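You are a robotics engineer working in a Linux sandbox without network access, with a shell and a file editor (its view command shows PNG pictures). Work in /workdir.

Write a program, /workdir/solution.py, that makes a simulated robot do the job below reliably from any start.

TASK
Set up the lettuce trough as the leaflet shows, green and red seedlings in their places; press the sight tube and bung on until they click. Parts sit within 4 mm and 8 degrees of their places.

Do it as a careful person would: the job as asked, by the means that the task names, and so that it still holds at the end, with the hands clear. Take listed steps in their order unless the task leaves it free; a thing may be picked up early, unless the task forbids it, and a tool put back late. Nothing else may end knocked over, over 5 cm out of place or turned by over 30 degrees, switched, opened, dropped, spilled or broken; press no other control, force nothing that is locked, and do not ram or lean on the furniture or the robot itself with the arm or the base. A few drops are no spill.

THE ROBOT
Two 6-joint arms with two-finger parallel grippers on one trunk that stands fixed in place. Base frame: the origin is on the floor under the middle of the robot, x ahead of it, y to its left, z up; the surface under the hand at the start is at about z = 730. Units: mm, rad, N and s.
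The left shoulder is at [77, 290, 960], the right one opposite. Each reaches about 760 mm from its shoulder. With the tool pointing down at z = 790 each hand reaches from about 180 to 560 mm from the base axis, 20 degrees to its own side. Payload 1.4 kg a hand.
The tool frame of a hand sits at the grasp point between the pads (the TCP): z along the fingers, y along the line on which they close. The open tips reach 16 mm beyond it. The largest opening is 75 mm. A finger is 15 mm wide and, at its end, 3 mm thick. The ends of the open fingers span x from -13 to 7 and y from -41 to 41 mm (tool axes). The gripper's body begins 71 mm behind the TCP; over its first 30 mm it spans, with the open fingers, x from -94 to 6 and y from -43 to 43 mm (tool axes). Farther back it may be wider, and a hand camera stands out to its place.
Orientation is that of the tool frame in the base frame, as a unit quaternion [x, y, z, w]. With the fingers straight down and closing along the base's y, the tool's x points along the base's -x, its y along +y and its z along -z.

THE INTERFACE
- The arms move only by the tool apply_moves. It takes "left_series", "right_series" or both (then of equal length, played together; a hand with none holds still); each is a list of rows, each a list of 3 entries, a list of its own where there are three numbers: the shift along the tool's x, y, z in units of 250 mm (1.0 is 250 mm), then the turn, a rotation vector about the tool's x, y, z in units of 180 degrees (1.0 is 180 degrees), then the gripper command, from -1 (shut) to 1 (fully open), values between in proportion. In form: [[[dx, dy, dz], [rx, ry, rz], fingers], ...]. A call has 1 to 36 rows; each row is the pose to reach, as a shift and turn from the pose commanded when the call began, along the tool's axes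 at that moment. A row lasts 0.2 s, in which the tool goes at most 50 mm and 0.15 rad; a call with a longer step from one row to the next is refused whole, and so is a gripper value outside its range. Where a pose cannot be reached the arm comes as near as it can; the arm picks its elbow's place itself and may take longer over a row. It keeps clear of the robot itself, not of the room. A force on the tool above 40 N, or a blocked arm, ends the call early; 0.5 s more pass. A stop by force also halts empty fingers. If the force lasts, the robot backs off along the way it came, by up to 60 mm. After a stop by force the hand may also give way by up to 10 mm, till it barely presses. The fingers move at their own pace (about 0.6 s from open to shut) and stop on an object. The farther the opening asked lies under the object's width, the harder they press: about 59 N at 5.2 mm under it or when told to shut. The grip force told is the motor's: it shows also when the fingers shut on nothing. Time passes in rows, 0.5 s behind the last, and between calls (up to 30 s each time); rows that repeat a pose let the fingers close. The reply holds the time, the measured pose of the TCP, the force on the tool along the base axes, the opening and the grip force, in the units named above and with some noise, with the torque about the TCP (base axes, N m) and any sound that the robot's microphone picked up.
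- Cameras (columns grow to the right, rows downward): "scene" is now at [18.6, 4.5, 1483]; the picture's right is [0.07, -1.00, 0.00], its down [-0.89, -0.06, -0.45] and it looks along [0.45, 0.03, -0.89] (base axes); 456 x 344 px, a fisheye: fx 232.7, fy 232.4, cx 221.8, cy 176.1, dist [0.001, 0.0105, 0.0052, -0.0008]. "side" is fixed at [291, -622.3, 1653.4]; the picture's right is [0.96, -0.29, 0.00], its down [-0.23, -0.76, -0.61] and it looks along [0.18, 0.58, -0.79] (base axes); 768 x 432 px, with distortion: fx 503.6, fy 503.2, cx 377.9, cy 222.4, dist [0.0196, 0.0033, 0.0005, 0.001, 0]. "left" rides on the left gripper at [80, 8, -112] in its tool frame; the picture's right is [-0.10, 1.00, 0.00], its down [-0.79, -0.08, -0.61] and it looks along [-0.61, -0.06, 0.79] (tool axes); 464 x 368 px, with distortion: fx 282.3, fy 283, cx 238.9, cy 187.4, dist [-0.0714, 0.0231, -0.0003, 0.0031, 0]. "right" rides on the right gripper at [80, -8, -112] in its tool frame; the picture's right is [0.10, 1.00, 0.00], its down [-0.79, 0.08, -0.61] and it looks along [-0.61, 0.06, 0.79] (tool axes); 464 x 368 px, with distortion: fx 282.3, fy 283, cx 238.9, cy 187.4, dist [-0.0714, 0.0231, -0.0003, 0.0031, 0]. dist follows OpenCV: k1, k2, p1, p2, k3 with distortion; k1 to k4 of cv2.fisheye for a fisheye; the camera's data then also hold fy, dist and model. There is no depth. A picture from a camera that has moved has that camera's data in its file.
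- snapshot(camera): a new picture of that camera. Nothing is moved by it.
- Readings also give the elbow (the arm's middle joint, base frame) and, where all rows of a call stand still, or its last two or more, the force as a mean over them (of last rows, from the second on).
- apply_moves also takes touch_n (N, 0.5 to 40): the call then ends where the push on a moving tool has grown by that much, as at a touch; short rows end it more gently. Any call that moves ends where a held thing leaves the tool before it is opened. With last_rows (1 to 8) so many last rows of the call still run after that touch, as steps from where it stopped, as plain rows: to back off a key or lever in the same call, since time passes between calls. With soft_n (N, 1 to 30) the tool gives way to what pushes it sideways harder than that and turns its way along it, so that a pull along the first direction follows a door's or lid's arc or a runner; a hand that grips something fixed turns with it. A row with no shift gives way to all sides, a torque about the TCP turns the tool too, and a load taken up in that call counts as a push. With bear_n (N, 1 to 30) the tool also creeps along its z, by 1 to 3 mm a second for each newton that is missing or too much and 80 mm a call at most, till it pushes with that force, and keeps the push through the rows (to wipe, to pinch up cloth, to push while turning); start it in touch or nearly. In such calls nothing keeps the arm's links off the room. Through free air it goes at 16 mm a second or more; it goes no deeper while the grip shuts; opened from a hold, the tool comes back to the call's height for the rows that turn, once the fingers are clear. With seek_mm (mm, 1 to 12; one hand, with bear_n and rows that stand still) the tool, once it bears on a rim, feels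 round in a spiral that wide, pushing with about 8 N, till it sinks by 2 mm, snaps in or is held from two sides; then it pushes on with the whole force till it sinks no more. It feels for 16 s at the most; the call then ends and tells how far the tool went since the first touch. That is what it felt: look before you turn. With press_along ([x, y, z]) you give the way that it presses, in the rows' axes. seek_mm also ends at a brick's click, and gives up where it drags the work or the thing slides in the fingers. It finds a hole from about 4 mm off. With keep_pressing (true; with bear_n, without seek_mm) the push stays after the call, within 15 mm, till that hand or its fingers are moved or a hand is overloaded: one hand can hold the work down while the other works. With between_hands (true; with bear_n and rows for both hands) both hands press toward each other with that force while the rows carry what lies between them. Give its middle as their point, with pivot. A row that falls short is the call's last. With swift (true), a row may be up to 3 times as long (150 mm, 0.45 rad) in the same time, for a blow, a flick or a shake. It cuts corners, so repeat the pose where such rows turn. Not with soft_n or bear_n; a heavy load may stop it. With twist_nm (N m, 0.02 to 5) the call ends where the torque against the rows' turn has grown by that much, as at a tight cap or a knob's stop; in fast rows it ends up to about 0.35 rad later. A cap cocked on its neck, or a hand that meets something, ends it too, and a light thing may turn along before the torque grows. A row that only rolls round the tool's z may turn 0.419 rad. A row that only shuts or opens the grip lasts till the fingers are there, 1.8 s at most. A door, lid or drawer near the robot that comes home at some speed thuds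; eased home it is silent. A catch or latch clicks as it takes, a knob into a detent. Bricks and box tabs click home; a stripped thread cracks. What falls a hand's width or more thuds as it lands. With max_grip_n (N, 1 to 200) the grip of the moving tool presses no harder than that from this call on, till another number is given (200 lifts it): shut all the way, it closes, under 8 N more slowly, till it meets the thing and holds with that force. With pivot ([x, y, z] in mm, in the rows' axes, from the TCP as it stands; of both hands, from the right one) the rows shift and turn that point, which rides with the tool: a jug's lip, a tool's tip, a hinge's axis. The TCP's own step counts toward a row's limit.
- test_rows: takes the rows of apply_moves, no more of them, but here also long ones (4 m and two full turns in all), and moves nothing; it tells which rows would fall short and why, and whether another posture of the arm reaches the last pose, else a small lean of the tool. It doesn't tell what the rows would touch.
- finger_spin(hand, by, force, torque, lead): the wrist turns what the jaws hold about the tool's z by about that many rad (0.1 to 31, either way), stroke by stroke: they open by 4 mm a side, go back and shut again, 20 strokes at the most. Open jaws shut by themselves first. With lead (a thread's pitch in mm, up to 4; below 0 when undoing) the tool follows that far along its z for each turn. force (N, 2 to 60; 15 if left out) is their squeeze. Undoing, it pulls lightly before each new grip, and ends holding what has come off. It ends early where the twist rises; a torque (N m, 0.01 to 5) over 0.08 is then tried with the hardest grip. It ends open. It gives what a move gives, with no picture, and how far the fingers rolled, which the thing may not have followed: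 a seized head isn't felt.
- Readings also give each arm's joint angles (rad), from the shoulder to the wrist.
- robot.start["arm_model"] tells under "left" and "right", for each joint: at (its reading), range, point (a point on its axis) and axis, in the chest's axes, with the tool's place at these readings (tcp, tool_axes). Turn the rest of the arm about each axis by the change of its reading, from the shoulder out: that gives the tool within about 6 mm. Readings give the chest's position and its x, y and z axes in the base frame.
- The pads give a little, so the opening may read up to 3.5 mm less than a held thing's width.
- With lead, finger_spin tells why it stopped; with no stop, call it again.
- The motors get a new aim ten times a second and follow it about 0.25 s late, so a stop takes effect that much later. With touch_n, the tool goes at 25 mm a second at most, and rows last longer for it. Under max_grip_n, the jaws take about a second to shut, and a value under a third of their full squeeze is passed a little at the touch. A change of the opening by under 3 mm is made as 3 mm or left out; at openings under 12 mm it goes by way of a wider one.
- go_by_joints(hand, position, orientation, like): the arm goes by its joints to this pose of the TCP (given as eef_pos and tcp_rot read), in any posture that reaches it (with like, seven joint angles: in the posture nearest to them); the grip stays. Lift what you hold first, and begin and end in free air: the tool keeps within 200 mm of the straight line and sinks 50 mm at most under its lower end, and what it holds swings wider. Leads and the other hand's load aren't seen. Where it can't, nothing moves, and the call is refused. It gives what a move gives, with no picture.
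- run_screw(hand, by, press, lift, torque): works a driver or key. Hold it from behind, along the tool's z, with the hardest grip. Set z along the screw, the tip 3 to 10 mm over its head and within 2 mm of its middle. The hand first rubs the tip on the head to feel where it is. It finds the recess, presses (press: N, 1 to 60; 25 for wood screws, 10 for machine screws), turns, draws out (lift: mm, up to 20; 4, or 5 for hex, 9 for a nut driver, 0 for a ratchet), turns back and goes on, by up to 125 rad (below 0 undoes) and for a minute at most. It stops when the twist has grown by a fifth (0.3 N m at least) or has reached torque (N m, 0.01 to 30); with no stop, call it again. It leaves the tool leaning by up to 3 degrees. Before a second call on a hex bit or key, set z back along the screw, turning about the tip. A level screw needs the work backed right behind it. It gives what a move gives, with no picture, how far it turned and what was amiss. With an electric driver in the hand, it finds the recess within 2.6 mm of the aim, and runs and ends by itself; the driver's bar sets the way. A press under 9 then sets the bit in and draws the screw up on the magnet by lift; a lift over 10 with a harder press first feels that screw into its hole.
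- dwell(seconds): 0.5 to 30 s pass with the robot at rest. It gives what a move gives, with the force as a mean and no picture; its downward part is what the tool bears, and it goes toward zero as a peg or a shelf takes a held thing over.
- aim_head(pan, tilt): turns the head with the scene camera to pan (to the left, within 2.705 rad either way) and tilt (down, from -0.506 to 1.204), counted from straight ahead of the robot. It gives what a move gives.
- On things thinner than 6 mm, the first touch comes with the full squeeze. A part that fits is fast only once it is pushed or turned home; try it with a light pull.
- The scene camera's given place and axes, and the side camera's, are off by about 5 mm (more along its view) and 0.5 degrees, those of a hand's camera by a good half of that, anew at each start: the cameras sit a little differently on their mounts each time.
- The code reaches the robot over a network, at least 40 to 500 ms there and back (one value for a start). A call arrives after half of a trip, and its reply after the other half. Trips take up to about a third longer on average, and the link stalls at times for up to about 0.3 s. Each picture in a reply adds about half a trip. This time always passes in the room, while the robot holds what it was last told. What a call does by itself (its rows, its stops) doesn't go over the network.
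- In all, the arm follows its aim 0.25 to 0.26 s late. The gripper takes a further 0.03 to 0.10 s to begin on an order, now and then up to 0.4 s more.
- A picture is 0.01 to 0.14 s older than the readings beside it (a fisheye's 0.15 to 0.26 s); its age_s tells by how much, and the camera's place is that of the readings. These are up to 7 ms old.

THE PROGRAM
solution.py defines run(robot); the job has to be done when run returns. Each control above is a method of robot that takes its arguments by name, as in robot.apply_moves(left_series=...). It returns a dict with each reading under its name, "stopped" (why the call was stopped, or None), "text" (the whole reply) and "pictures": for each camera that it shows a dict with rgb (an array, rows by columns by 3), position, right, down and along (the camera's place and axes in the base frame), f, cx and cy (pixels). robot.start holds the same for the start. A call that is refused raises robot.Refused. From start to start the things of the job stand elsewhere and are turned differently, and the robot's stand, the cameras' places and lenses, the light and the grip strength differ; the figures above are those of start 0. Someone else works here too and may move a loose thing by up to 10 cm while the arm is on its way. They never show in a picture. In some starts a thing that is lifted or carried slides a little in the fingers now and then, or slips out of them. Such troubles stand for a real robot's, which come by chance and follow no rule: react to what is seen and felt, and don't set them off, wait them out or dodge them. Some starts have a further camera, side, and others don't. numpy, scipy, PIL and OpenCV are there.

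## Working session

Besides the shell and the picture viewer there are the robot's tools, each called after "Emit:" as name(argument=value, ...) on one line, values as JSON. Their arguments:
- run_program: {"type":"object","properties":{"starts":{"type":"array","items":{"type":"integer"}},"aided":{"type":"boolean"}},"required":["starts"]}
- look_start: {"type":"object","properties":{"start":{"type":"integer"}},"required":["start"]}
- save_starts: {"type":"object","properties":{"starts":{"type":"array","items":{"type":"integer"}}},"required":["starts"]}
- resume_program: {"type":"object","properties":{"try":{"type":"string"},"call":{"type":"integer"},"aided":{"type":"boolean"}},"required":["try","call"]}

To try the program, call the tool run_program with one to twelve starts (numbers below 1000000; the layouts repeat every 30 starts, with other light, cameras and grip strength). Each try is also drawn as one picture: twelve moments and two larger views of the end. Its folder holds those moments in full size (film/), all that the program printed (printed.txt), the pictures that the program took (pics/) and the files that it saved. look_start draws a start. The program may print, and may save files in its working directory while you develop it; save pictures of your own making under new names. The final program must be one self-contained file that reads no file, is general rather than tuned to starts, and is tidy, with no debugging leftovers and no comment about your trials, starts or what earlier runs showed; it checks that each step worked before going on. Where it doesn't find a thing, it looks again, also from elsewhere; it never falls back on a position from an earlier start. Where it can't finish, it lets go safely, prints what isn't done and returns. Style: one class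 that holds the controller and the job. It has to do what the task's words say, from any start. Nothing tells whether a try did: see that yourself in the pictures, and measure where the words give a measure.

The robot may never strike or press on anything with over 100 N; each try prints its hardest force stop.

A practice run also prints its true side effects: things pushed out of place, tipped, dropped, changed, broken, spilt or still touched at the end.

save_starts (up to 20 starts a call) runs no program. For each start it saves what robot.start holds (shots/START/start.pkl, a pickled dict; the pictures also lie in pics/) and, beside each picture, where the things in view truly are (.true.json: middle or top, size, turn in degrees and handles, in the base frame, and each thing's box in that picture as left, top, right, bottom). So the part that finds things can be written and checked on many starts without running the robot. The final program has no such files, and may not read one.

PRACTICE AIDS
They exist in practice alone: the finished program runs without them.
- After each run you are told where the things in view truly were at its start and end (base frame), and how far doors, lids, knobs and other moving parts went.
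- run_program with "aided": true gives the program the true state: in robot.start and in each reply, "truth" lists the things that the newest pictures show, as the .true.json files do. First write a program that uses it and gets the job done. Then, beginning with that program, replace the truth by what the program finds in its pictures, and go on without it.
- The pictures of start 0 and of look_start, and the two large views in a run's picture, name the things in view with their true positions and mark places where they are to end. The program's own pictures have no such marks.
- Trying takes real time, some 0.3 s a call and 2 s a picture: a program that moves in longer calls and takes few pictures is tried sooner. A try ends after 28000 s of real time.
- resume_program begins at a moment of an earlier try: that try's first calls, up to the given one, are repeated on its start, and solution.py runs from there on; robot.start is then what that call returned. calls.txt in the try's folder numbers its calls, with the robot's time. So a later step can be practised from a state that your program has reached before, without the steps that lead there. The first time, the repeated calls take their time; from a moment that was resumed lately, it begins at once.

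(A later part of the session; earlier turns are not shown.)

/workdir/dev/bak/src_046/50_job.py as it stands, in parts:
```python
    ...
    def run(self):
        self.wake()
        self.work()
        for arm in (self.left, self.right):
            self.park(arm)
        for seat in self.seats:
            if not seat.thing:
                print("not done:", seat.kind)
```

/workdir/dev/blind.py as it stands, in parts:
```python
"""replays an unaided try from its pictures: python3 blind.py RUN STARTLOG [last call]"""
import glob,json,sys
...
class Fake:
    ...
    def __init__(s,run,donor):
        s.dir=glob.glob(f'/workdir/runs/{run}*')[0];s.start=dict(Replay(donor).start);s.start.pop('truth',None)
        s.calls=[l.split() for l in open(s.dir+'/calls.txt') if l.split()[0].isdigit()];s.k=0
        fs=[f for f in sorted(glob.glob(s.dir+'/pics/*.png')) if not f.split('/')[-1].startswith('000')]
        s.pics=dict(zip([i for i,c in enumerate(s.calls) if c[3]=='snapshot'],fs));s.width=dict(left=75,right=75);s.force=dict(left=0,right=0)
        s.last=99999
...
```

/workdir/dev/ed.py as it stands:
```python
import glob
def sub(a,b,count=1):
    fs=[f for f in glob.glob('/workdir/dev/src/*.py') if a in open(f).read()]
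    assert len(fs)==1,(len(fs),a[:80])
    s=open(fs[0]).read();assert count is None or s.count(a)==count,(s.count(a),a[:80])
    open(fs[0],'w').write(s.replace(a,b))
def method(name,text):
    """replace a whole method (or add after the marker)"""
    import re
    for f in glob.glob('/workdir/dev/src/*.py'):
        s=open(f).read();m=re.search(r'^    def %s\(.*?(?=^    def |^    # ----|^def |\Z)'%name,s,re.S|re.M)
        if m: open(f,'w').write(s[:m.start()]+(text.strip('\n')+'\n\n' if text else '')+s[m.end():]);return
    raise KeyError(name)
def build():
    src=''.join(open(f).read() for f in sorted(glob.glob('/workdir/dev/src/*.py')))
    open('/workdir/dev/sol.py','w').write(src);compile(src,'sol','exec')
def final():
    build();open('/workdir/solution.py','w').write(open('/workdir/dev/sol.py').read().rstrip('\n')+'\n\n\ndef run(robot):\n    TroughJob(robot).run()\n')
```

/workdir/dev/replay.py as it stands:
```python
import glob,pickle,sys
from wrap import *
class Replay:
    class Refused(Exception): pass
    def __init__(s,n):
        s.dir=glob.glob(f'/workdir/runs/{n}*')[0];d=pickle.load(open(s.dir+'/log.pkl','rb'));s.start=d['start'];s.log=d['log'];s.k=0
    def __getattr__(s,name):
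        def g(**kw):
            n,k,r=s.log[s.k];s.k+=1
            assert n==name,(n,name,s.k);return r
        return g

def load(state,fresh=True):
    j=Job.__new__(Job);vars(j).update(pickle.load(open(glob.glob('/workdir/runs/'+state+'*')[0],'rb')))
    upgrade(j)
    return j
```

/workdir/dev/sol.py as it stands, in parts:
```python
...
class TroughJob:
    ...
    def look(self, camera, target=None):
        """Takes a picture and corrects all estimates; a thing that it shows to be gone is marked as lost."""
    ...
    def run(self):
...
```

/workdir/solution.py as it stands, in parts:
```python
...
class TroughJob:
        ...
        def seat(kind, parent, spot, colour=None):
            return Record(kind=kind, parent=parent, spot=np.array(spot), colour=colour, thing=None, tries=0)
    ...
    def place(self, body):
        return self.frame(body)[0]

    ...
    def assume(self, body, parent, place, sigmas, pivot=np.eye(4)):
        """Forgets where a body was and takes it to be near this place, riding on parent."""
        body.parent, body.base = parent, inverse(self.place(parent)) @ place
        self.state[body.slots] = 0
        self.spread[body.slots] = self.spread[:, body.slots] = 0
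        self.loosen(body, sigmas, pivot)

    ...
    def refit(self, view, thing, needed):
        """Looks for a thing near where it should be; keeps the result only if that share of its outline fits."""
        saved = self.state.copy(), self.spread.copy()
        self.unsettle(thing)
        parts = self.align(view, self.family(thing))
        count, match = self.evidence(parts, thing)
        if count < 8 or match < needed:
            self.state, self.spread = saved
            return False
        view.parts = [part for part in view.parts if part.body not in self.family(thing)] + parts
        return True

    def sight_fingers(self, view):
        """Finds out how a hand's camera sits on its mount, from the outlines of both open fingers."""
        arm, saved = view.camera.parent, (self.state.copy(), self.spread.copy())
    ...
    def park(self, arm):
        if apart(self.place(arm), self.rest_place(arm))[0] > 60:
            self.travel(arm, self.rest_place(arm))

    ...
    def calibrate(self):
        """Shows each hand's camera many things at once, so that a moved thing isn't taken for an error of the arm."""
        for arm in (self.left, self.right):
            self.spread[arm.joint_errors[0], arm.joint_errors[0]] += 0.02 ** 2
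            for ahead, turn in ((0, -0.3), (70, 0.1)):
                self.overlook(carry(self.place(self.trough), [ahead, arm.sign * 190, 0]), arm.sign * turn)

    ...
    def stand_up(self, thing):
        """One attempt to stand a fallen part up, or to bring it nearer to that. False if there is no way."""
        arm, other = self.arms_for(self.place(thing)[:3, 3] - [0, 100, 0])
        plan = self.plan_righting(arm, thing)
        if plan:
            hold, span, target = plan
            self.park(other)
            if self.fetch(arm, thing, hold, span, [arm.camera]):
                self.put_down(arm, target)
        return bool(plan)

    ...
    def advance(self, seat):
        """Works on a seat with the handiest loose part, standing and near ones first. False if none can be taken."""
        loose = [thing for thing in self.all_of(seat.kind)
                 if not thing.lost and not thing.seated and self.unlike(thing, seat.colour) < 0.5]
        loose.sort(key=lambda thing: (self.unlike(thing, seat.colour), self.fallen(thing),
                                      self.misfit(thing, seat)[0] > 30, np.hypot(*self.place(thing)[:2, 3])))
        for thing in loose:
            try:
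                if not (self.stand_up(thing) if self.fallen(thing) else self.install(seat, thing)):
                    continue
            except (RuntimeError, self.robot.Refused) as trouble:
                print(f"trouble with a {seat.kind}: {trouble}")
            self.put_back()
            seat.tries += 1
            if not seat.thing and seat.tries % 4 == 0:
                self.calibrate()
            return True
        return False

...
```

Emit:
run_program(starts=[3001,3004,3006,3009,3011,3012,3015,3018,3020,3023,3026,3029], aided=false)

```text
start 3001: the program ran to its end; ended at 563 s after 292 calls; force stops 0; side effects: none; picture: runs/069_start3001/film.png
truly, at the start (base frame, mm): lettuce trough middle [478.0, 32.0, 773.0], turned -90.0 degrees; level float middle [634.0, -204.0, 783.0], turned -90.0 degrees; trough lid middle [652.0, 31.0, 755.0], turned -90.0 degrees; net cup middle [456.0, 267.0, 761.0], turned -90.0 degrees; green lettuce seedling middle [453.0, -278.0, 777.0], turned -90.0 degrees; net cup middle [456.0, 342.0, 761.0], turned -90.0 degrees; red lettuce seedling middle [454.0, -203.0, 777.0], turned -40.0 degrees; net cup middle [456.0, 417.0, 761.0], turned -90.0 degrees; green lettuce seedling middle [533.0, -279.0, 777.0], turned 10.0 degrees; net cup middle [536.0, 266.0, 761.0], turned -90.0 degrees; red lettuce seedling middle [453.0, -353.0, 777.0], turned 60.0 degrees; net cup middle [536.0, 341.0, 761.0], turned -90.0 degrees; green lettuce seedling middle [533.0, -354.0, 777.0], turned 110.0 degrees; net cup middle [536.0, 416.0, 761.0], turned -90.0 degrees; red lettuce seedling middle [534.0, -204.0, 777.0], turned 160.0 degrees; sight tube middle [633.0, -279.0, 762.0], turned -90.0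 degrees
truly, at the end (base frame, mm): lettuce trough middle [477.0, 32.0, 773.0], turned -90.0 degrees; level float middle [507.0, -86.0, 787.0], turned -75.0 degrees; trough lid middle [476.0, 32.0, 816.0], turned -90.0 degrees; net cup middle [521.0, -17.0, 798.0], turned -141.0 degrees; green lettuce seedling middle [521.0, 62.0, 818.0], turned -57.0 degrees; net cup middle [519.0, 63.0, 798.0], turned -133.0 degrees; red lettuce seedling middle [521.0, 139.0, 818.0], turned -11.0 degrees; net cup middle [432.0, -16.0, 798.0], turned -146.0 degrees; green lettuce seedling middle [433.0, 142.0, 818.0], turned 55.0 degrees; net cup middle [520.0, 140.0, 798.0], turned -140.0 degrees; red lettuce seedling middle [434.0, 64.0, 818.0], turned 110.0 degrees; net cup middle [433.0, 63.0, 798.0], turned -139.0 degrees; green lettuce seedling middle [433.0, -17.0, 818.0], turned 152.0 degrees; net cup middle [432.0, 141.0, 798.0], turned -126.0 degrees; red lettuce seedling middle [520.0, -16.0, 818.0], turned 179.0 degrees; sight tube middle [506.0, -86.0, 834.0], turned -67.0 degrees
the trough is set up

start 3004: the program ran to its end; ended at 636 s after 308 calls; force stops 0; side effects: none; picture: runs/069_start3004/film.png
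truly, at the start (base frame, mm): lettuce trough middle [474.0, 34.0, 773.0], turned -91.0 degrees; level float middle [629.0, -203.0, 783.0], turned -91.0 degrees; trough lid middle [648.0, 32.0, 755.0], turned -91.0 degrees; net cup middle [454.0, 269.0, 761.0], turned -91.0 degrees; green lettuce seedling middle [448.0, -276.0, 777.0], turned -91.0 degrees; net cup middle [455.0, 344.0, 761.0], turned -91.0 degrees; red lettuce seedling middle [449.0, -201.0, 777.0], turned -41.0 degrees; net cup middle [456.0, 419.0, 761.0], turned -91.0 degrees; green lettuce seedling middle [528.0, -277.0, 777.0], turned 9.0 degrees; net cup middle [534.0, 268.0, 761.0], turned -91.0 degrees; red lettuce seedling middle [447.0, -351.0, 777.0], turned 59.0 degrees; net cup middle [535.0, 343.0, 761.0], turned -91.0 degrees; green lettuce seedling middle [527.0, -352.0, 777.0], turned 109.0 degrees; net cup middle [536.0, 418.0, 761.0], turned -91.0 degrees; red lettuce seedling middle [529.0, -202.0, 777.0], turned 159.0 degrees; sight tube middle [628.0, -278.0, 762.0], turned -91.0 degrees
truly, at the end (base frame, mm): lettuce trough middle [474.0, 34.0, 773.0], turned -91.0 degrees; level float middle [503.0, -85.0, 787.0], turned -75.0 degrees; trough lid middle [473.0, 35.0, 816.0], turned -91.0 degrees; net cup middle [516.0, -13.0, 798.0], turned -142.0 degrees; green lettuce seedling middle [518.0, 64.0, 818.0], turned -57.0 degrees; net cup middle [518.0, 65.0, 798.0], turned -165.0 degrees; red lettuce seedling middle [518.0, 141.0, 818.0], turned -11.0 degrees; net cup middle [428.0, -12.0, 798.0], turned -146.0 degrees; green lettuce seedling middle [430.0, 144.0, 818.0], turned 56.0 degrees; net cup middle [519.0, 142.0, 798.0], turned -142.0 degrees; red lettuce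 seedling middle [430.0, 66.0, 818.0], turned 111.0 degrees; net cup middle [429.0, 67.0, 798.0], turned -141.0 degrees; green lettuce seedling middle [427.0, -12.0, 818.0], turned 153.0 degrees; net cup middle [429.0, 144.0, 798.0], turned -129.0 degrees; red lettuce seedling middle [517.0, -12.0, 818.0], turned 179.0 degrees; sight tube middle [502.0, -84.0, 834.0], turned -67.0 degrees
the trough is set up

start 3006: the program ran to its end; ended at 635 s after 312 calls; force stops 0; side effects: none; picture: runs/069_start3006/film.png
truly, at the start (base frame, mm): lettuce trough middle [480.0, 35.0, 773.0], turned -90.0 degrees; level float middle [637.0, -200.0, 783.0], turned -90.0 degrees; trough lid middle [654.0, 35.0, 755.0], turned -90.0 degrees; net cup middle [458.0, 270.0, 761.0], turned -90.0 degrees; green lettuce seedling middle [457.0, -275.0, 777.0], turned -90.0 degrees; net cup middle [458.0, 345.0, 761.0], turned -90.0 degrees; red lettuce seedling middle [457.0, -200.0, 777.0], turned -40.0 degrees; net cup middle [458.0, 420.0, 761.0], turned -90.0 degrees; green lettuce seedling middle [537.0, -275.0, 777.0], turned 10.0 degrees; net cup middle [538.0, 270.0, 761.0], turned -90.0 degrees; red lettuce seedling middle [457.0, -350.0, 777.0], turned 60.0 degrees; net cup middle [538.0, 345.0, 761.0], turned -90.0 degrees; green lettuce seedling middle [537.0, -350.0, 777.0], turned 110.0 degrees; net cup middle [538.0, 420.0, 761.0], turned -90.0 degrees; red lettuce seedling middle [537.0, -200.0, 777.0], turned 160.0 degrees; sight tube middle [637.0, -275.0, 762.0], turned -90.0 degrees
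truly, at the end (base frame, mm): lettuce trough middle [480.0, 35.0, 773.0], turned -90.0 degrees; level float middle [511.0, -82.0, 787.0], turned -75.0 degrees; trough lid middle [479.0, 36.0, 816.0], turned -90.0 degrees; net cup middle [522.0, -11.0, 798.0], turned -143.0 degrees; green lettuce seedling middle [523.0, 68.0, 818.0], turned -57.0 degrees; net cup middle [524.0, 67.0, 798.0], turned -147.0 degrees; red lettuce seedling middle [523.0, 145.0, 818.0], turned -11.0 degrees; net cup middle [436.0, -11.0, 798.0], turned -146.0 degrees; green lettuce seedling middle [435.0, 146.0, 818.0], turned 60.0 degrees; net cup middle [522.0, 146.0, 798.0], turned -140.0 degrees; red lettuce seedling middle [522.0, -11.0, 818.0], turned 98.0 degrees; net cup middle [434.0, 67.0, 798.0], turned -138.0 degrees; green lettuce seedling middle [435.0, -10.0, 818.0], turned 152.0 degrees; net cup middle [435.0, 145.0, 798.0], turned -125.0 degrees; red lettuce seedling middle [435.0, 66.0, 818.0], turned -169.0 degrees; sight tube middle [509.0, -82.0, 834.0], turned -68.0 degrees
the trough is set up

start 3009: the program ran to its end; ended at 648 s after 303 calls; force stops 0; side effects: none; picture: runs/069_start3009/film.png
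truly, at the start (base frame, mm): lettuce trough middle [484.0, 30.0, 773.0], turned -90.0 degrees; level float middle [643.0, -204.0, 783.0], turned -90.0 degrees; trough lid middle [658.0, 31.0, 755.0], turned -90.0 degrees; net cup middle [459.0, 265.0, 761.0], turned -90.0 degrees; green lettuce seedling middle [463.0, -280.0, 777.0], turned -90.0 degrees; net cup middle [458.0, 340.0, 761.0], turned -90.0 degrees; red lettuce seedling middle [463.0, -205.0, 777.0], turned -40.0 degrees; net cup middle [458.0, 415.0, 761.0], turned -90.0 degrees; green lettuce seedling middle [543.0, -279.0, 777.0], turned 10.0 degrees; net cup middle [539.0, 265.0, 761.0], turned -90.0 degrees; red lettuce seedling middle [464.0, -355.0, 777.0], turned 60.0 degrees; net cup middle [538.0, 340.0, 761.0], turned -90.0 degrees; green lettuce seedling middle [544.0, -354.0, 777.0], turned 110.0 degrees; net cup middle [538.0, 415.0, 761.0], turned -90.0 degrees; red lettuce seedling middle [543.0, -204.0, 777.0], turned 160.0 degrees; sight tube middle [643.0, -279.0, 762.0], turned -90.0 degrees
truly, at the end (base frame, mm): lettuce trough middle [483.0, 30.0, 773.0], turned -89.0 degrees; level float middle [516.0, -88.0, 787.0], turned -74.0 degrees; trough lid middle [483.0, 30.0, 816.0], turned -90.0 degrees; net cup middle [529.0, -18.0, 798.0], turned -131.0 degrees; green lettuce seedling middle [529.0, 59.0, 818.0], turned -56.0 degrees; net cup middle [528.0, 60.0, 798.0], turned -145.0 degrees; red lettuce seedling middle [527.0, 136.0, 818.0], turned -11.0 degrees; net cup middle [440.0, -19.0, 798.0], turned 179.0 degrees; green lettuce seedling middle [439.0, 138.0, 818.0], turned 57.0 degrees; net cup middle [527.0, 138.0, 798.0], turned -69.0 degrees; red lettuce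 seedling middle [440.0, 59.0, 818.0], turned 111.0 degrees; net cup middle [439.0, 61.0, 798.0], turned -139.0 degrees; green lettuce seedling middle [441.0, -19.0, 818.0], turned 153.0 degrees; net cup middle [437.0, 138.0, 798.0], turned -127.0 degrees; red lettuce seedling middle [531.0, -18.0, 818.0], turned 180.0 degrees; sight tube middle [514.0, -88.0, 834.0], turned -67.0 degrees
the trough is set up

start 3011: the program ran to its end; ended at 629 s after 307 calls; force stops 0; side effects: none; picture: runs/069_start3011/film.png
truly, at the start (base frame, mm): lettuce trough middle [476.0, 36.0, 773.0], turned -92.0 degrees; level float middle [627.0, -204.0, 783.0], turned -92.0 degrees; trough lid middle [650.0, 31.0, 755.0], turned -92.0 degrees; net cup middle [460.0, 271.0, 761.0], turned -92.0 degrees; green lettuce seedling middle [445.0, -274.0, 777.0], turned -92.0 degrees; net cup middle [462.0, 346.0, 761.0], turned -92.0 degrees; red lettuce seedling middle [447.0, -199.0, 777.0], turned -42.0 degrees; net cup middle [464.0, 421.0, 761.0], turned -92.0 degrees; green lettuce seedling middle [525.0, -276.0, 777.0], turned 8.0 degrees; net cup middle [540.0, 269.0, 761.0], turned -92.0 degrees; red lettuce seedling middle [443.0, -349.0, 777.0], turned 58.0 degrees; net cup middle [542.0, 344.0, 761.0], turned -92.0 degrees; green lettuce seedling middle [523.0, -351.0, 777.0], turned 108.0 degrees; net cup middle [544.0, 419.0, 761.0], turned -92.0 degrees; red lettuce seedling middle [527.0, -201.0, 777.0], turned 158.0 degrees; sight tube middle [625.0, -279.0, 762.0], turned -92.0 degrees
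truly, at the end (base frame, mm): lettuce trough middle [476.0, 36.0, 773.0], turned -91.0 degrees; level float middle [502.0, -83.0, 787.0], turned -76.0 degrees; trough lid middle [475.0, 36.0, 816.0], turned -91.0 degrees; net cup middle [519.0, -14.0, 798.0], turned -143.0 degrees; green lettuce seedling middle [520.0, 65.0, 818.0], turned -59.0 degrees; net cup middle [520.0, 64.0, 798.0], turned -148.0 degrees; red lettuce seedling middle [522.0, 142.0, 818.0], turned -14.0 degrees; net cup middle [431.0, -11.0, 798.0], turned -146.0 degrees; green lettuce seedling middle [435.0, 145.0, 818.0], turned 58.0 degrees; net cup middle [522.0, 143.0, 798.0], turned -142.0 degrees; red lettuce seedling middle [519.0, -12.0, 818.0], turned 96.0 degrees; net cup middle [432.0, 68.0, 798.0], turned -151.0 degrees; green lettuce seedling middle [431.0, -10.0, 818.0], turned 151.0 degrees; net cup middle [434.0, 146.0, 798.0], turned -127.0 degrees; red lettuce seedling middle [433.0, 67.0, 818.0], turned -170.0 degrees; sight tube middle [502.0, -83.0, 834.0], turned -69.0 degrees
the trough is set up

start 3012: the program ran to its end; ended at 791 s after 314 calls; force stops 0; side effects: none; picture: runs/069_start3012/film.png
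truly, at the start (base frame, mm): lettuce trough middle [484.0, 43.0, 773.0], turned -90.0 degrees; level float middle [642.0, -191.0, 783.0], turned -90.0 degrees; trough lid middle [658.0, 44.0, 755.0], turned -90.0 degrees; net cup middle [459.0, 278.0, 761.0], turned -90.0 degrees; green lettuce seedling middle [463.0, -267.0, 777.0], turned -90.0 degrees; net cup middle [459.0, 353.0, 761.0], turned -90.0 degrees; red lettuce seedling middle [462.0, -192.0, 777.0], turned -40.0 degrees; net cup middle [458.0, 428.0, 761.0], turned -90.0 degrees; green lettuce seedling middle [543.0, -267.0, 777.0], turned 10.0 degrees; net cup middle [539.0, 278.0, 761.0], turned -90.0 degrees; red lettuce seedling middle [463.0, -342.0, 777.0], turned 60.0 degrees; net cup middle [539.0, 353.0, 761.0], turned -90.0 degrees; green lettuce seedling middle [543.0, -342.0, 777.0], turned 110.0 degrees; net cup middle [538.0, 428.0, 761.0], turned -90.0 degrees; red lettuce seedling middle [542.0, -192.0, 777.0], turned 160.0 degrees; sight tube middle [643.0, -266.0, 762.0], turned -90.0 degrees
truly, at the end (base frame, mm): lettuce trough middle [483.0, 43.0, 773.0], turned -90.0 degrees; level float middle [512.0, -75.0, 787.0], turned -75.0 degrees; trough lid middle [482.0, 43.0, 816.0], turned -90.0 degrees; net cup middle [527.0, -5.0, 798.0], turned -142.0 degrees; green lettuce seedling middle [526.0, 73.0, 818.0], turned -56.0 degrees; net cup middle [525.0, 74.0, 798.0], turned -147.0 degrees; red lettuce seedling middle [527.0, 151.0, 818.0], turned -8.0 degrees; net cup middle [437.0, -4.0, 798.0], turned -132.0 degrees; green lettuce seedling middle [439.0, 151.0, 818.0], turned 58.0 degrees; net cup middle [526.0, 152.0, 798.0], turned -141.0 degrees; red lettuce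 seedling middle [528.0, -4.0, 818.0], turned 115.0 degrees; net cup middle [439.0, 73.0, 798.0], turned -151.0 degrees; green lettuce seedling middle [439.0, -5.0, 818.0], turned 153.0 degrees; net cup middle [438.0, 150.0, 798.0], turned -127.0 degrees; red lettuce seedling middle [440.0, 74.0, 818.0], turned -168.0 degrees; sight tube middle [512.0, -75.0, 834.0], turned -67.0 degrees
the trough is set up

start 3015: the program ran to its end; ended at 699 s after 309 calls; force stops 0; side effects: none; picture: runs/069_start3015/film.png
truly, at the start (base frame, mm): lettuce trough middle [482.0, 33.0, 773.0], turned -91.0 degrees; level float middle [637.0, -204.0, 783.0], turned -91.0 degrees; trough lid middle [656.0, 31.0, 755.0], turned -91.0 degrees; net cup middle [462.0, 268.0, 761.0], turned -91.0 degrees; green lettuce seedling middle [456.0, -277.0, 777.0], turned -91.0 degrees; net cup middle [463.0, 343.0, 761.0], turned -91.0 degrees; red lettuce seedling middle [457.0, -202.0, 777.0], turned -41.0 degrees; net cup middle [464.0, 418.0, 761.0], turned -91.0 degrees; green lettuce seedling middle [536.0, -278.0, 777.0], turned 9.0 degrees; net cup middle [542.0, 267.0, 761.0], turned -91.0 degrees; red lettuce seedling middle [455.0, -352.0, 777.0], turned 59.0 degrees; net cup middle [543.0, 342.0, 761.0], turned -91.0 degrees; green lettuce seedling middle [535.0, -353.0, 777.0], turned 109.0 degrees; net cup middle [544.0, 417.0, 761.0], turned -91.0 degrees; red lettuce seedling middle [537.0, -203.0, 777.0], turned 159.0 degrees; sight tube middle [636.0, -279.0, 762.0], turned -91.0 degrees
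truly, at the end (base frame, mm): lettuce trough middle [482.0, 33.0, 773.0], turned -91.0 degrees; level float middle [511.0, -86.0, 787.0], turned -76.0 degrees; trough lid middle [482.0, 32.0, 816.0], turned -91.0 degrees; net cup middle [527.0, -17.0, 798.0], turned -143.0 degrees; green lettuce seedling middle [527.0, 62.0, 818.0], turned -58.0 degrees; net cup middle [526.0, 62.0, 798.0], turned -113.0 degrees; red lettuce seedling middle [527.0, 139.0, 818.0], turned -13.0 degrees; net cup middle [438.0, -16.0, 798.0], turned -146.0 degrees; green lettuce seedling middle [440.0, 142.0, 818.0], turned 54.0 degrees; net cup middle [528.0, 139.0, 798.0], turned -142.0 degrees; red lettuce seedling middle [528.0, -16.0, 818.0], turned 97.0 degrees; net cup middle [440.0, 63.0, 798.0], turned -138.0 degrees; green lettuce seedling middle [438.0, -14.0, 818.0], turned 151.0 degrees; net cup middle [441.0, 141.0, 798.0], turned -126.0 degrees; red lettuce seedling middle [439.0, 63.0, 818.0], turned -170.0 degrees; sight tube middle [511.0, -86.0, 834.0], turned -68.0 degrees
the trough is set up

start 3018: the program ran to its end; ended at 694 s after 341 calls; force stops 0; side effects: none; picture: runs/069_start3018/film.png
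truly, at the start (base frame, mm): lettuce trough middle [488.0, 30.0, 773.0], turned -90.0 degrees; level float middle [645.0, -205.0, 783.0], turned -90.0 degrees; trough lid middle [662.0, 30.0, 755.0], turned -90.0 degrees; net cup middle [465.0, 265.0, 761.0], turned -90.0 degrees; green lettuce seedling middle [465.0, -280.0, 777.0], turned -90.0 degrees; net cup middle [465.0, 340.0, 761.0], turned -90.0 degrees; red lettuce seedling middle [465.0, -205.0, 777.0], turned -40.0 degrees; net cup middle [465.0, 415.0, 761.0], turned -90.0 degrees; green lettuce seedling middle [545.0, -280.0, 777.0], turned 10.0 degrees; net cup middle [545.0, 265.0, 761.0], turned -90.0 degrees; red lettuce seedling middle [465.0, -355.0, 777.0], turned 60.0 degrees; net cup middle [545.0, 340.0, 761.0], turned -90.0 degrees; green lettuce seedling middle [545.0, -355.0, 777.0], turned 110.0 degrees; net cup middle [545.0, 415.0, 761.0], turned -90.0 degrees; red lettuce seedling middle [545.0, -205.0, 777.0], turned 160.0 degrees; sight tube middle [645.0, -280.0, 762.0], turned -90.0 degrees
truly, at the end (base frame, mm): lettuce trough middle [488.0, 30.0, 773.0], turned -90.0 degrees; level float middle [519.0, -89.0, 787.0], turned -75.0 degrees; trough lid middle [488.0, 30.0, 816.0], turned -90.0 degrees; net cup middle [533.0, -19.0, 798.0], turned -131.0 degrees; green lettuce seedling middle [534.0, 59.0, 818.0], turned -61.0 degrees; net cup middle [533.0, 59.0, 798.0], turned -134.0 degrees; red lettuce seedling middle [533.0, 136.0, 818.0], turned -11.0 degrees; net cup middle [444.0, -17.0, 798.0], turned -147.0 degrees; green lettuce seedling middle [447.0, 139.0, 818.0], turned 60.0 degrees; net cup middle [533.0, 137.0, 798.0], turned -117.0 degrees; red lettuce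 seedling middle [446.0, 60.0, 818.0], turned 110.0 degrees; net cup middle [445.0, 61.0, 798.0], turned -139.0 degrees; green lettuce seedling middle [444.0, -19.0, 818.0], turned 152.0 degrees; net cup middle [445.0, 138.0, 798.0], turned -127.0 degrees; red lettuce seedling middle [533.0, -17.0, 818.0], turned 178.0 degrees; sight tube middle [518.0, -88.0, 834.0], turned -67.0 degrees
the trough is set up

start 3020: the program ran to its end; ended at 688 s after 330 calls; force stops 0; side effects: none; picture: runs/069_start3020/film.png
truly, at the start (base frame, mm): lettuce trough middle [488.0, 30.0, 773.0], turned -90.0 degrees; level float middle [645.0, -205.0, 783.0], turned -90.0 degrees; trough lid middle [662.0, 30.0, 755.0], turned -90.0 degrees; net cup middle [465.0, 265.0, 761.0], turned -90.0 degrees; green lettuce seedling middle [465.0, -280.0, 777.0], turned -90.0 degrees; net cup middle [465.0, 340.0, 761.0], turned -90.0 degrees; red lettuce seedling middle [465.0, -205.0, 777.0], turned -40.0 degrees; net cup middle [465.0, 415.0, 761.0], turned -90.0 degrees; green lettuce seedling middle [545.0, -280.0, 777.0], turned 10.0 degrees; net cup middle [545.0, 265.0, 761.0], turned -90.0 degrees; red lettuce seedling middle [465.0, -355.0, 777.0], turned 60.0 degrees; net cup middle [545.0, 340.0, 761.0], turned -90.0 degrees; green lettuce seedling middle [545.0, -355.0, 777.0], turned 110.0 degrees; net cup middle [545.0, 415.0, 761.0], turned -90.0 degrees; red lettuce seedling middle [545.0, -205.0, 777.0], turned 160.0 degrees; sight tube middle [645.0, -280.0, 762.0], turned -90.0 degrees
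truly, at the end (base frame, mm): lettuce trough middle [487.0, 30.0, 773.0], turned -90.0 degrees; level float middle [518.0, -88.0, 787.0], turned -75.0 degrees; trough lid middle [487.0, 30.0, 816.0], turned -90.0 degrees; net cup middle [532.0, -18.0, 798.0], turned -131.0 degrees; green lettuce seedling middle [443.0, -18.0, 818.0], turned -159.0 degrees; net cup middle [532.0, 59.0, 798.0], turned -134.0 degrees; red lettuce seedling middle [530.0, 137.0, 818.0], turned -11.0 degrees; net cup middle [442.0, -18.0, 798.0], turned -145.0 degrees; green lettuce seedling middle [532.0, 60.0, 818.0], turned 55.0 degrees; net cup middle [530.0, 138.0, 798.0], turned -117.0 degrees; red lettuce seedling middle [443.0, 60.0, 818.0], turned 110.0 degrees; net cup middle [442.0, 60.0, 798.0], turned -139.0 degrees; green lettuce seedling middle [443.0, 137.0, 818.0], turned 164.0 degrees; net cup middle [442.0, 138.0, 798.0], turned -127.0 degrees; red lettuce seedling middle [531.0, -18.0, 818.0], turned 179.0 degrees; sight tube middle [517.0, -88.0, 834.0], turned -68.0 degrees
the trough is set up

start 3023: the program ran to its end; ended at 589 s after 291 calls; force stops 0; side effects: none; picture: runs/069_start3023/film.png
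truly, at the start (base frame, mm): lettuce trough middle [488.0, 30.0, 773.0], turned -90.0 degrees; level float middle [645.0, -205.0, 783.0], turned -90.0 degrees; trough lid middle [662.0, 30.0, 755.0], turned -90.0 degrees; net cup middle [465.0, 265.0, 761.0], turned -90.0 degrees; green lettuce seedling middle [465.0, -280.0, 777.0], turned -90.0 degrees; net cup middle [465.0, 340.0, 761.0], turned -90.0 degrees; red lettuce seedling middle [465.0, -205.0, 777.0], turned -40.0 degrees; net cup middle [465.0, 415.0, 761.0], turned -90.0 degrees; green lettuce seedling middle [545.0, -280.0, 777.0], turned 10.0 degrees; net cup middle [545.0, 265.0, 761.0], turned -90.0 degrees; red lettuce seedling middle [465.0, -355.0, 777.0], turned 60.0 degrees; net cup middle [545.0, 340.0, 761.0], turned -90.0 degrees; green lettuce seedling middle [545.0, -355.0, 777.0], turned 110.0 degrees; net cup middle [545.0, 415.0, 761.0], turned -90.0 degrees; red lettuce seedling middle [545.0, -205.0, 777.0], turned 160.0 degrees; sight tube middle [645.0, -280.0, 762.0], turned -90.0 degrees
truly, at the end (base frame, mm): lettuce trough middle [488.0, 30.0, 773.0], turned -90.0 degrees; level float middle [518.0, -89.0, 787.0], turned -75.0 degrees; trough lid middle [487.0, 30.0, 816.0], turned -90.0 degrees; net cup middle [532.0, -17.0, 798.0], turned -141.0 degrees; green lettuce seedling middle [533.0, 62.0, 818.0], turned -55.0 degrees; net cup middle [531.0, 62.0, 798.0], turned -145.0 degrees; red lettuce seedling middle [533.0, 138.0, 818.0], turned -7.0 degrees; net cup middle [444.0, -18.0, 798.0], turned -145.0 degrees; green lettuce seedling middle [444.0, 141.0, 818.0], turned 58.0 degrees; net cup middle [531.0, 138.0, 798.0], turned -117.0 degrees; red lettuce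 seedling middle [445.0, 62.0, 818.0], turned 111.0 degrees; net cup middle [444.0, 60.0, 798.0], turned -138.0 degrees; green lettuce seedling middle [445.0, -18.0, 818.0], turned 154.0 degrees; net cup middle [444.0, 139.0, 798.0], turned -126.0 degrees; red lettuce seedling middle [533.0, -18.0, 818.0], turned 179.0 degrees; sight tube middle [517.0, -88.0, 834.0], turned -67.0 degrees
the trough is set up

start 3026: the program ran to its end; ended at 656 s after 316 calls; force stops 0; side effects: none; picture: runs/069_start3026/film.png
truly, at the start (base frame, mm): lettuce trough middle [475.0, 35.0, 773.0], turned -89.0 degrees; level float middle [634.0, -199.0, 783.0], turned -89.0 degrees; trough lid middle [649.0, 37.0, 755.0], turned -89.0 degrees; net cup middle [449.0, 269.0, 761.0], turned -89.0 degrees; green lettuce seedling middle [455.0, -276.0, 777.0], turned -89.0 degrees; net cup middle [448.0, 344.0, 761.0], turned -89.0 degrees; red lettuce seedling middle [454.0, -201.0, 777.0], turned -39.0 degrees; net cup middle [447.0, 419.0, 761.0], turned -89.0 degrees; green lettuce seedling middle [535.0, -275.0, 777.0], turned 11.0 degrees; net cup middle [529.0, 270.0, 761.0], turned -89.0 degrees; red lettuce seedling middle [456.0, -351.0, 777.0], turned 61.0 degrees; net cup middle [528.0, 345.0, 761.0], turned -89.0 degrees; green lettuce seedling middle [536.0, -350.0, 777.0], turned 111.0 degrees; net cup middle [527.0, 420.0, 761.0], turned -89.0 degrees; red lettuce seedling middle [534.0, -200.0, 777.0], turned 161.0 degrees; sight tube middle [635.0, -274.0, 762.0], turned -89.0 degrees
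truly, at the end (base frame, mm): lettuce trough middle [473.0, 35.0, 773.0], turned -89.0 degrees; level float middle [504.0, -83.0, 787.0], turned -87.0 degrees; trough lid middle [472.0, 36.0, 816.0], turned -89.0 degrees; net cup middle [518.0, -10.0, 798.0], turned -141.0 degrees; green lettuce seedling middle [517.0, 67.0, 818.0], turned -55.0 degrees; net cup middle [516.0, 68.0, 798.0], turned -134.0 degrees; red lettuce seedling middle [514.0, 144.0, 818.0], turned -9.0 degrees; net cup middle [429.0, -12.0, 798.0], turned -146.0 degrees; green lettuce seedling middle [427.0, 146.0, 818.0], turned 57.0 degrees; net cup middle [515.0, 145.0, 798.0], turned -116.0 degrees; red lettuce seedling middle [429.0, 67.0, 818.0], turned 113.0 degrees; net cup middle [427.0, 67.0, 798.0], turned -138.0 degrees; green lettuce seedling middle [430.0, -11.0, 818.0], turned 152.0 degrees; net cup middle [427.0, 145.0, 798.0], turned -127.0 degrees; red lettuce seedling middle [519.0, -10.0, 818.0], turned -180.0 degrees; sight tube middle [504.0, -81.0, 834.0], turned -66.0 degrees
the trough is set up

start 3029: the program ran to its end; ended at 576 s after 290 calls; force stops 0; side effects: none; picture: runs/069_start3029/film.png
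truly, at the start (base frame, mm): lettuce trough middle [478.0, 41.0, 773.0], turned -91.0 degrees; level float middle [629.0, -198.0, 783.0], turned -91.0 degrees; trough lid middle [652.0, 36.0, 755.0], turned -91.0 degrees; net cup middle [461.0, 276.0, 761.0], turned -91.0 degrees; green lettuce seedling middle [447.0, -269.0, 777.0], turned -91.0 degrees; net cup middle [463.0, 351.0, 761.0], turned -91.0 degrees; red lettuce seedling middle [449.0, -194.0, 777.0], turned -41.0 degrees; net cup middle [465.0, 426.0, 761.0], turned -91.0 degrees; green lettuce seedling middle [527.0, -271.0, 777.0], turned 9.0 degrees; net cup middle [541.0, 274.0, 761.0], turned -91.0 degrees; red lettuce seedling middle [445.0, -344.0, 777.0], turned 59.0 degrees; net cup middle [543.0, 349.0, 761.0], turned -91.0 degrees; green lettuce seedling middle [525.0, -346.0, 777.0], turned 109.0 degrees; net cup middle [544.0, 424.0, 761.0], turned -91.0 degrees; red lettuce seedling middle [529.0, -196.0, 777.0], turned 159.0 degrees; sight tube middle [627.0, -273.0, 762.0], turned -91.0 degrees
truly, at the end (base frame, mm): lettuce trough middle [477.0, 41.0, 773.0], turned -91.0 degrees; level float middle [504.0, -77.0, 787.0], turned -75.0 degrees; trough lid middle [476.0, 41.0, 816.0], turned -91.0 degrees; net cup middle [518.0, -8.0, 798.0], turned -133.0 degrees; green lettuce seedling middle [522.0, 70.0, 818.0], turned -59.0 degrees; net cup middle [522.0, 70.0, 798.0], turned -135.0 degrees; red lettuce seedling middle [521.0, 148.0, 818.0], turned -13.0 degrees; net cup middle [431.0, -5.0, 798.0], turned -146.0 degrees; green lettuce seedling middle [436.0, 152.0, 818.0], turned 54.0 degrees; net cup middle [522.0, 149.0, 798.0], turned -141.0 degrees; red lettuce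 seedling middle [519.0, -6.0, 818.0], turned 96.0 degrees; net cup middle [434.0, 73.0, 798.0], turned -153.0 degrees; green lettuce seedling middle [431.0, -5.0, 818.0], turned 151.0 degrees; net cup middle [435.0, 151.0, 798.0], turned -126.0 degrees; red lettuce seedling middle [434.0, 74.0, 818.0], turned -173.0 degrees; sight tube middle [503.0, -78.0, 834.0], turned -68.0 degrees
the trough is set up
```

```bash
cd /workdir/dev; cat ends.py; python3 ends.py 069; ls /workdir/runs/069_start3001/film
```

```text
import glob,sys
from PIL import Image,ImageDraw
ds=sorted(glob.glob('/workdir/runs/'+sys.argv[1]+'*'));im=Image.new('RGB',(4*348,276*((len(ds)+3)//4)))
for k,d in enumerate(ds):
    p=Image.open(sorted(glob.glob(d+'/pics/*_right.png'),key=lambda f:int(f.split('/')[-1].split('_')[0]))[-1]).rotate(180).resize((348,276));ImageDraw.Draw(p).text((4,4),d.split('start')[1],fill='yellow');im.paste(p,(348*(k%4),276*(k//4)))
im.save('/tmp/a.png')
00_0s.png
01_37s.png
02_57s.png
03_89s.png
04_124s.png
05_156s.png
06_209s.png
07_250s.png
08_313s.png
09_392s.png
10_467s.png
11_563s.png
```

View /tmp/a.png

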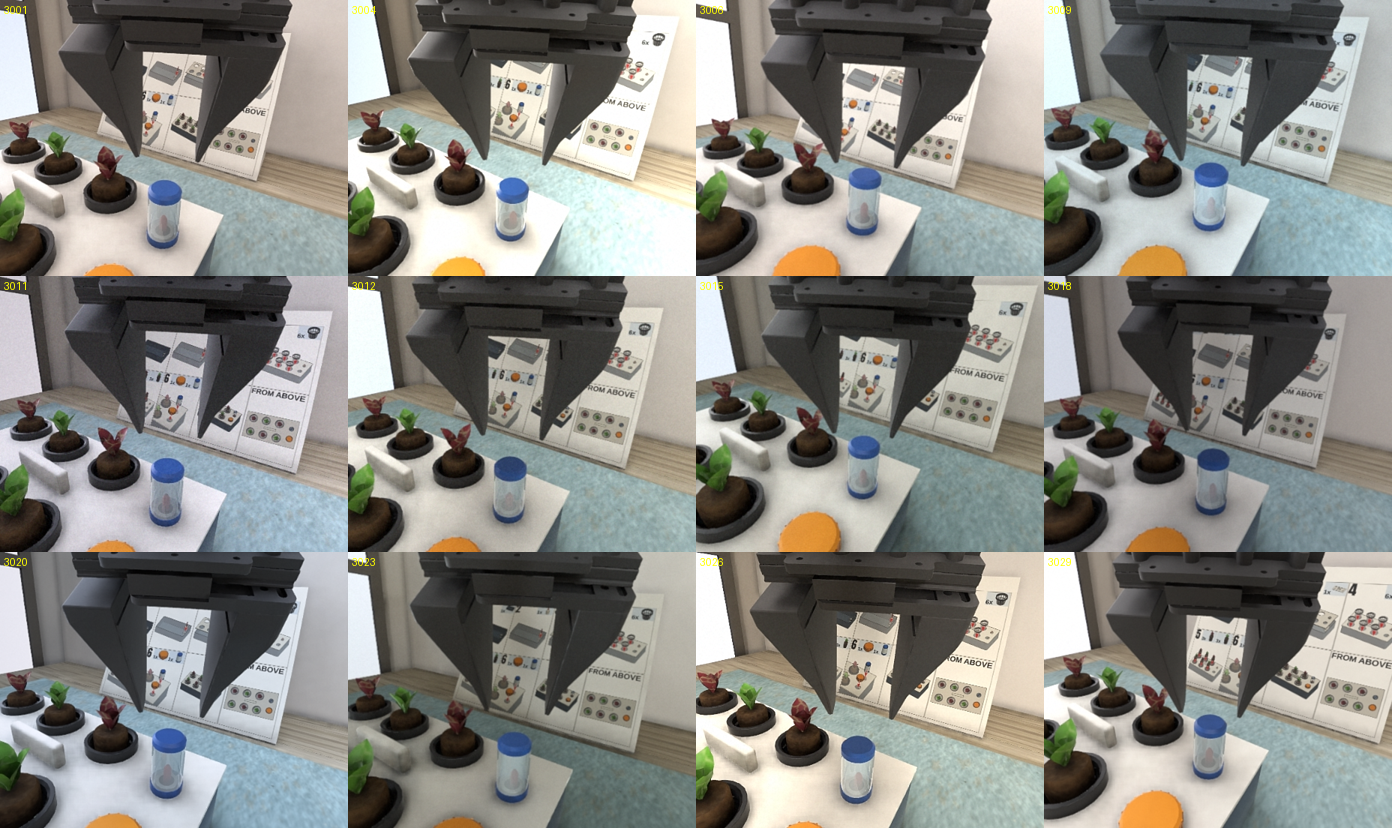

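Emit:
save_starts(starts=[3001,3004,3006,3009,3011,3012,3015,3018,3020,3023,3026,3029])

```text
shots/3001: start.pkl, pics/000_scene.true.json, pics/000_right.true.json, pics/000_left.true.json, pics/000_side.true.json
shots/3004: start.pkl, pics/000_scene.true.json, pics/000_right.true.json, pics/000_left.true.json, pics/000_side.true.json
shots/3006: start.pkl, pics/000_scene.true.json, pics/000_right.true.json, pics/000_left.true.json, pics/000_side.true.json
shots/3009: start.pkl, pics/000_scene.true.json, pics/000_right.true.json, pics/000_left.true.json, pics/000_side.true.json
shots/3011: start.pkl, pics/000_scene.true.json, pics/000_right.true.json, pics/000_left.true.json, pics/000_side.true.json
shots/3012: start.pkl, pics/000_scene.true.json, pics/000_right.true.json, pics/000_left.true.json, pics/000_side.true.json
shots/3015: start.pkl, pics/000_scene.true.json, pics/000_right.true.json, pics/000_left.true.json, pics/000_side.true.json
shots/3018: start.pkl, pics/000_scene.true.json, pics/000_right.true.json, pics/000_left.true.json, pics/000_side.true.json
shots/3020: start.pkl, pics/000_scene.true.json, pics/000_right.true.json, pics/000_left.true.json, pics/000_side.true.json
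shots/3023: start.pkl, pics/000_scene.true.json, pics/000_right.true.json, pics/000_left.true.json, pics/000_side.true.json
shots/3026: start.pkl, pics/000_scene.true.json, pics/000_right.true.json, pics/000_left.true.json, pics/000_side.true.json
shots/3029: start.pkl, pics/000_scene.true.json, pics/000_right.true.json, pics/000_left.true.json, pics/000_side.true.json
```

```bash
cd /workdir/dev; python3 - <<'E'
s=open('blind.py').read()
s=s.replace("s.start=dict(Replay(donor).start)","s.start=dict(Replay(donor).start if donor!='-' else pickle.load(open('/workdir/shots/%s/start.pkl'%run.split('start')[1],'rb')))")
open('blind.py','w').write(s)
E
cat > allblind.sh <<'E'
#!/bin/bash
export OMP_NUM_THREADS=1 OPENBLAS_NUM_THREADS=1
cd /workdir/dev
ls /workdir/runs | grep "^$1_" | xargs -P2 -I{} python3 blind.py {} - 
for d in /workdir/runs/b$1_*; do echo "== ${d##*start} of $(wc -l < ${d/\/b$1/\/$1}/calls.txt): $(grep -E 'FAILED|ASSERT|LOST|RIGHT' $d/trace.txt | sed -E 's/look.*LOST/LOST/; s/ t[0-9]+//; s/==== //' | cut -c1-70 | tr '\n' ';') last $(grep STEP $d/trace.txt | tail -1 | cut -c1-40)"; done
E
chmod +x allblind.sh; ls /workdir/shots | tail -14 | tr '\n' ' '; ./allblind.sh 069
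```

```text
32 33 34 35 36 37 38 39 4 5 6 7 8 9 == 3001 of 292: ASSERT ('DIVERGED', ['58', '115.3', 's', 'snapshot'], 'go_by_joints'); last #33 t77 ==== STEP 1 lid None [ 0.   0.  
== 3004 of 308: ASSERT ('DIVERGED', ['92', '188.9', 's', 'snapshot'], 'go_by_joints'); last #83 t168 ==== STEP 3 cup None [ 44.  30.
== 3006 of 312: ASSERT ('DIVERGED', ['274', '556.5', 's', 'apply_moves'], 'snapshot'); last #259 t525 ==== STEP 14 bung None [ -30. 
== 3009 of 303: ASSERT ('DIVERGED', ['183', '396.0', 's', 'snapshot'], 'go_by_joints'); last #168 t364 ==== STEP 9 seedling green [ 4
== 3011 of 307: ASSERT ('DIVERGED', ['120', '241.3', 's', 'snapshot'], 'go_by_joints'); last #111 t221 ==== STEP 5 cup None [-44. -48
== 3012 of 314: ASSERT ('DIVERGED', ['96', '243.4', 's', 'snapshot'], 'go_by_joints'); last #82 t209 ==== STEP 3 cup None [ 44.  30.
== 3015 of 309: ASSERT ('DIVERGED', ['62', '136.5', 's', 'snapshot'], 'go_by_joints'); last #37 t91 ==== STEP 1 lid None [ 0.   0.  
== 3018 of 341: ASSERT ('DIVERGED', ['118', '251.6', 's', 'snapshot'], 'go_by_joints'); last #102 t218 ==== STEP 5 cup None [-44. -48
== 3020 of 330: ASSERT ('DIVERGED', ['176', '367.3', 's', 'snapshot'], 'go_by_joints'); last #166 t349 ==== STEP 9 seedling green [ 4
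== 3023 of 291: ASSERT ('DIVERGED', ['270', '552.5', 's', 'snapshot'], 'apply_moves'); last #244 t495 ==== STEP 14 bung None [ -30. 
== 3026 of 316: ASSERT ('DIVERGED', ['186', '394.7', 's', 'snapshot'], 'go_by_joints'); last #168 t354 ==== STEP 8 seedling red [ 44.
== 3029 of 290: ASSERT ('DIVERGED', ['44', '100.8', 's', 'snapshot'], 'go_by_joints'); last #35 t82 ==== STEP 1 lid None [ 0.   0.  
```

```bash
cd /workdir/dev; rm -rf /workdir/runs/b069*; python3 - <<'E'
from ed import *
sub('''            return True
        self.assume(thing, self.table, self.place(thing), [0] * 6)
''','''            return True
        print(f"the {thing.kind} has slipped out of the {arm.side} hand")
        self.assume(thing, self.table, self.place(thing), [0] * 6)
''')
sub('''            hold, span, target = plan
            self.park(other)
''','''            print(f"picking up a fallen {thing.kind}")
            hold, span, target = plan
            self.park(other)
''')
sub('''            if not seat.thing and seat.tries % 4 == 0:
                self.calibrate()
''','''            if not seat.thing:
                print(f"the {seat.kind} needs another attempt")
                if seat.tries % 4 == 0:
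                    self.calibrate()
''')
final()
E
cp ../solution.py bak/solution_v5.py; diff bak/solution_v4.py bak/solution_v5.py; python3 -c "import ast;ast.parse(open('/workdir/solution.py').read())"
```

```text
1318a1319
>         print(f"the {thing.kind} has slipped out of the {arm.side} hand")
1454a1456
>             print(f"picking up a fallen {thing.kind}")
1481,1482c1483,1486
<             if not seat.thing and seat.tries % 4 == 0:
<                 self.calibrate()
---
>             if not seat.thing:
>                 print(f"the {seat.kind} needs another attempt")
>                 if seat.tries % 4 == 0:
>                     self.calibrate()
```

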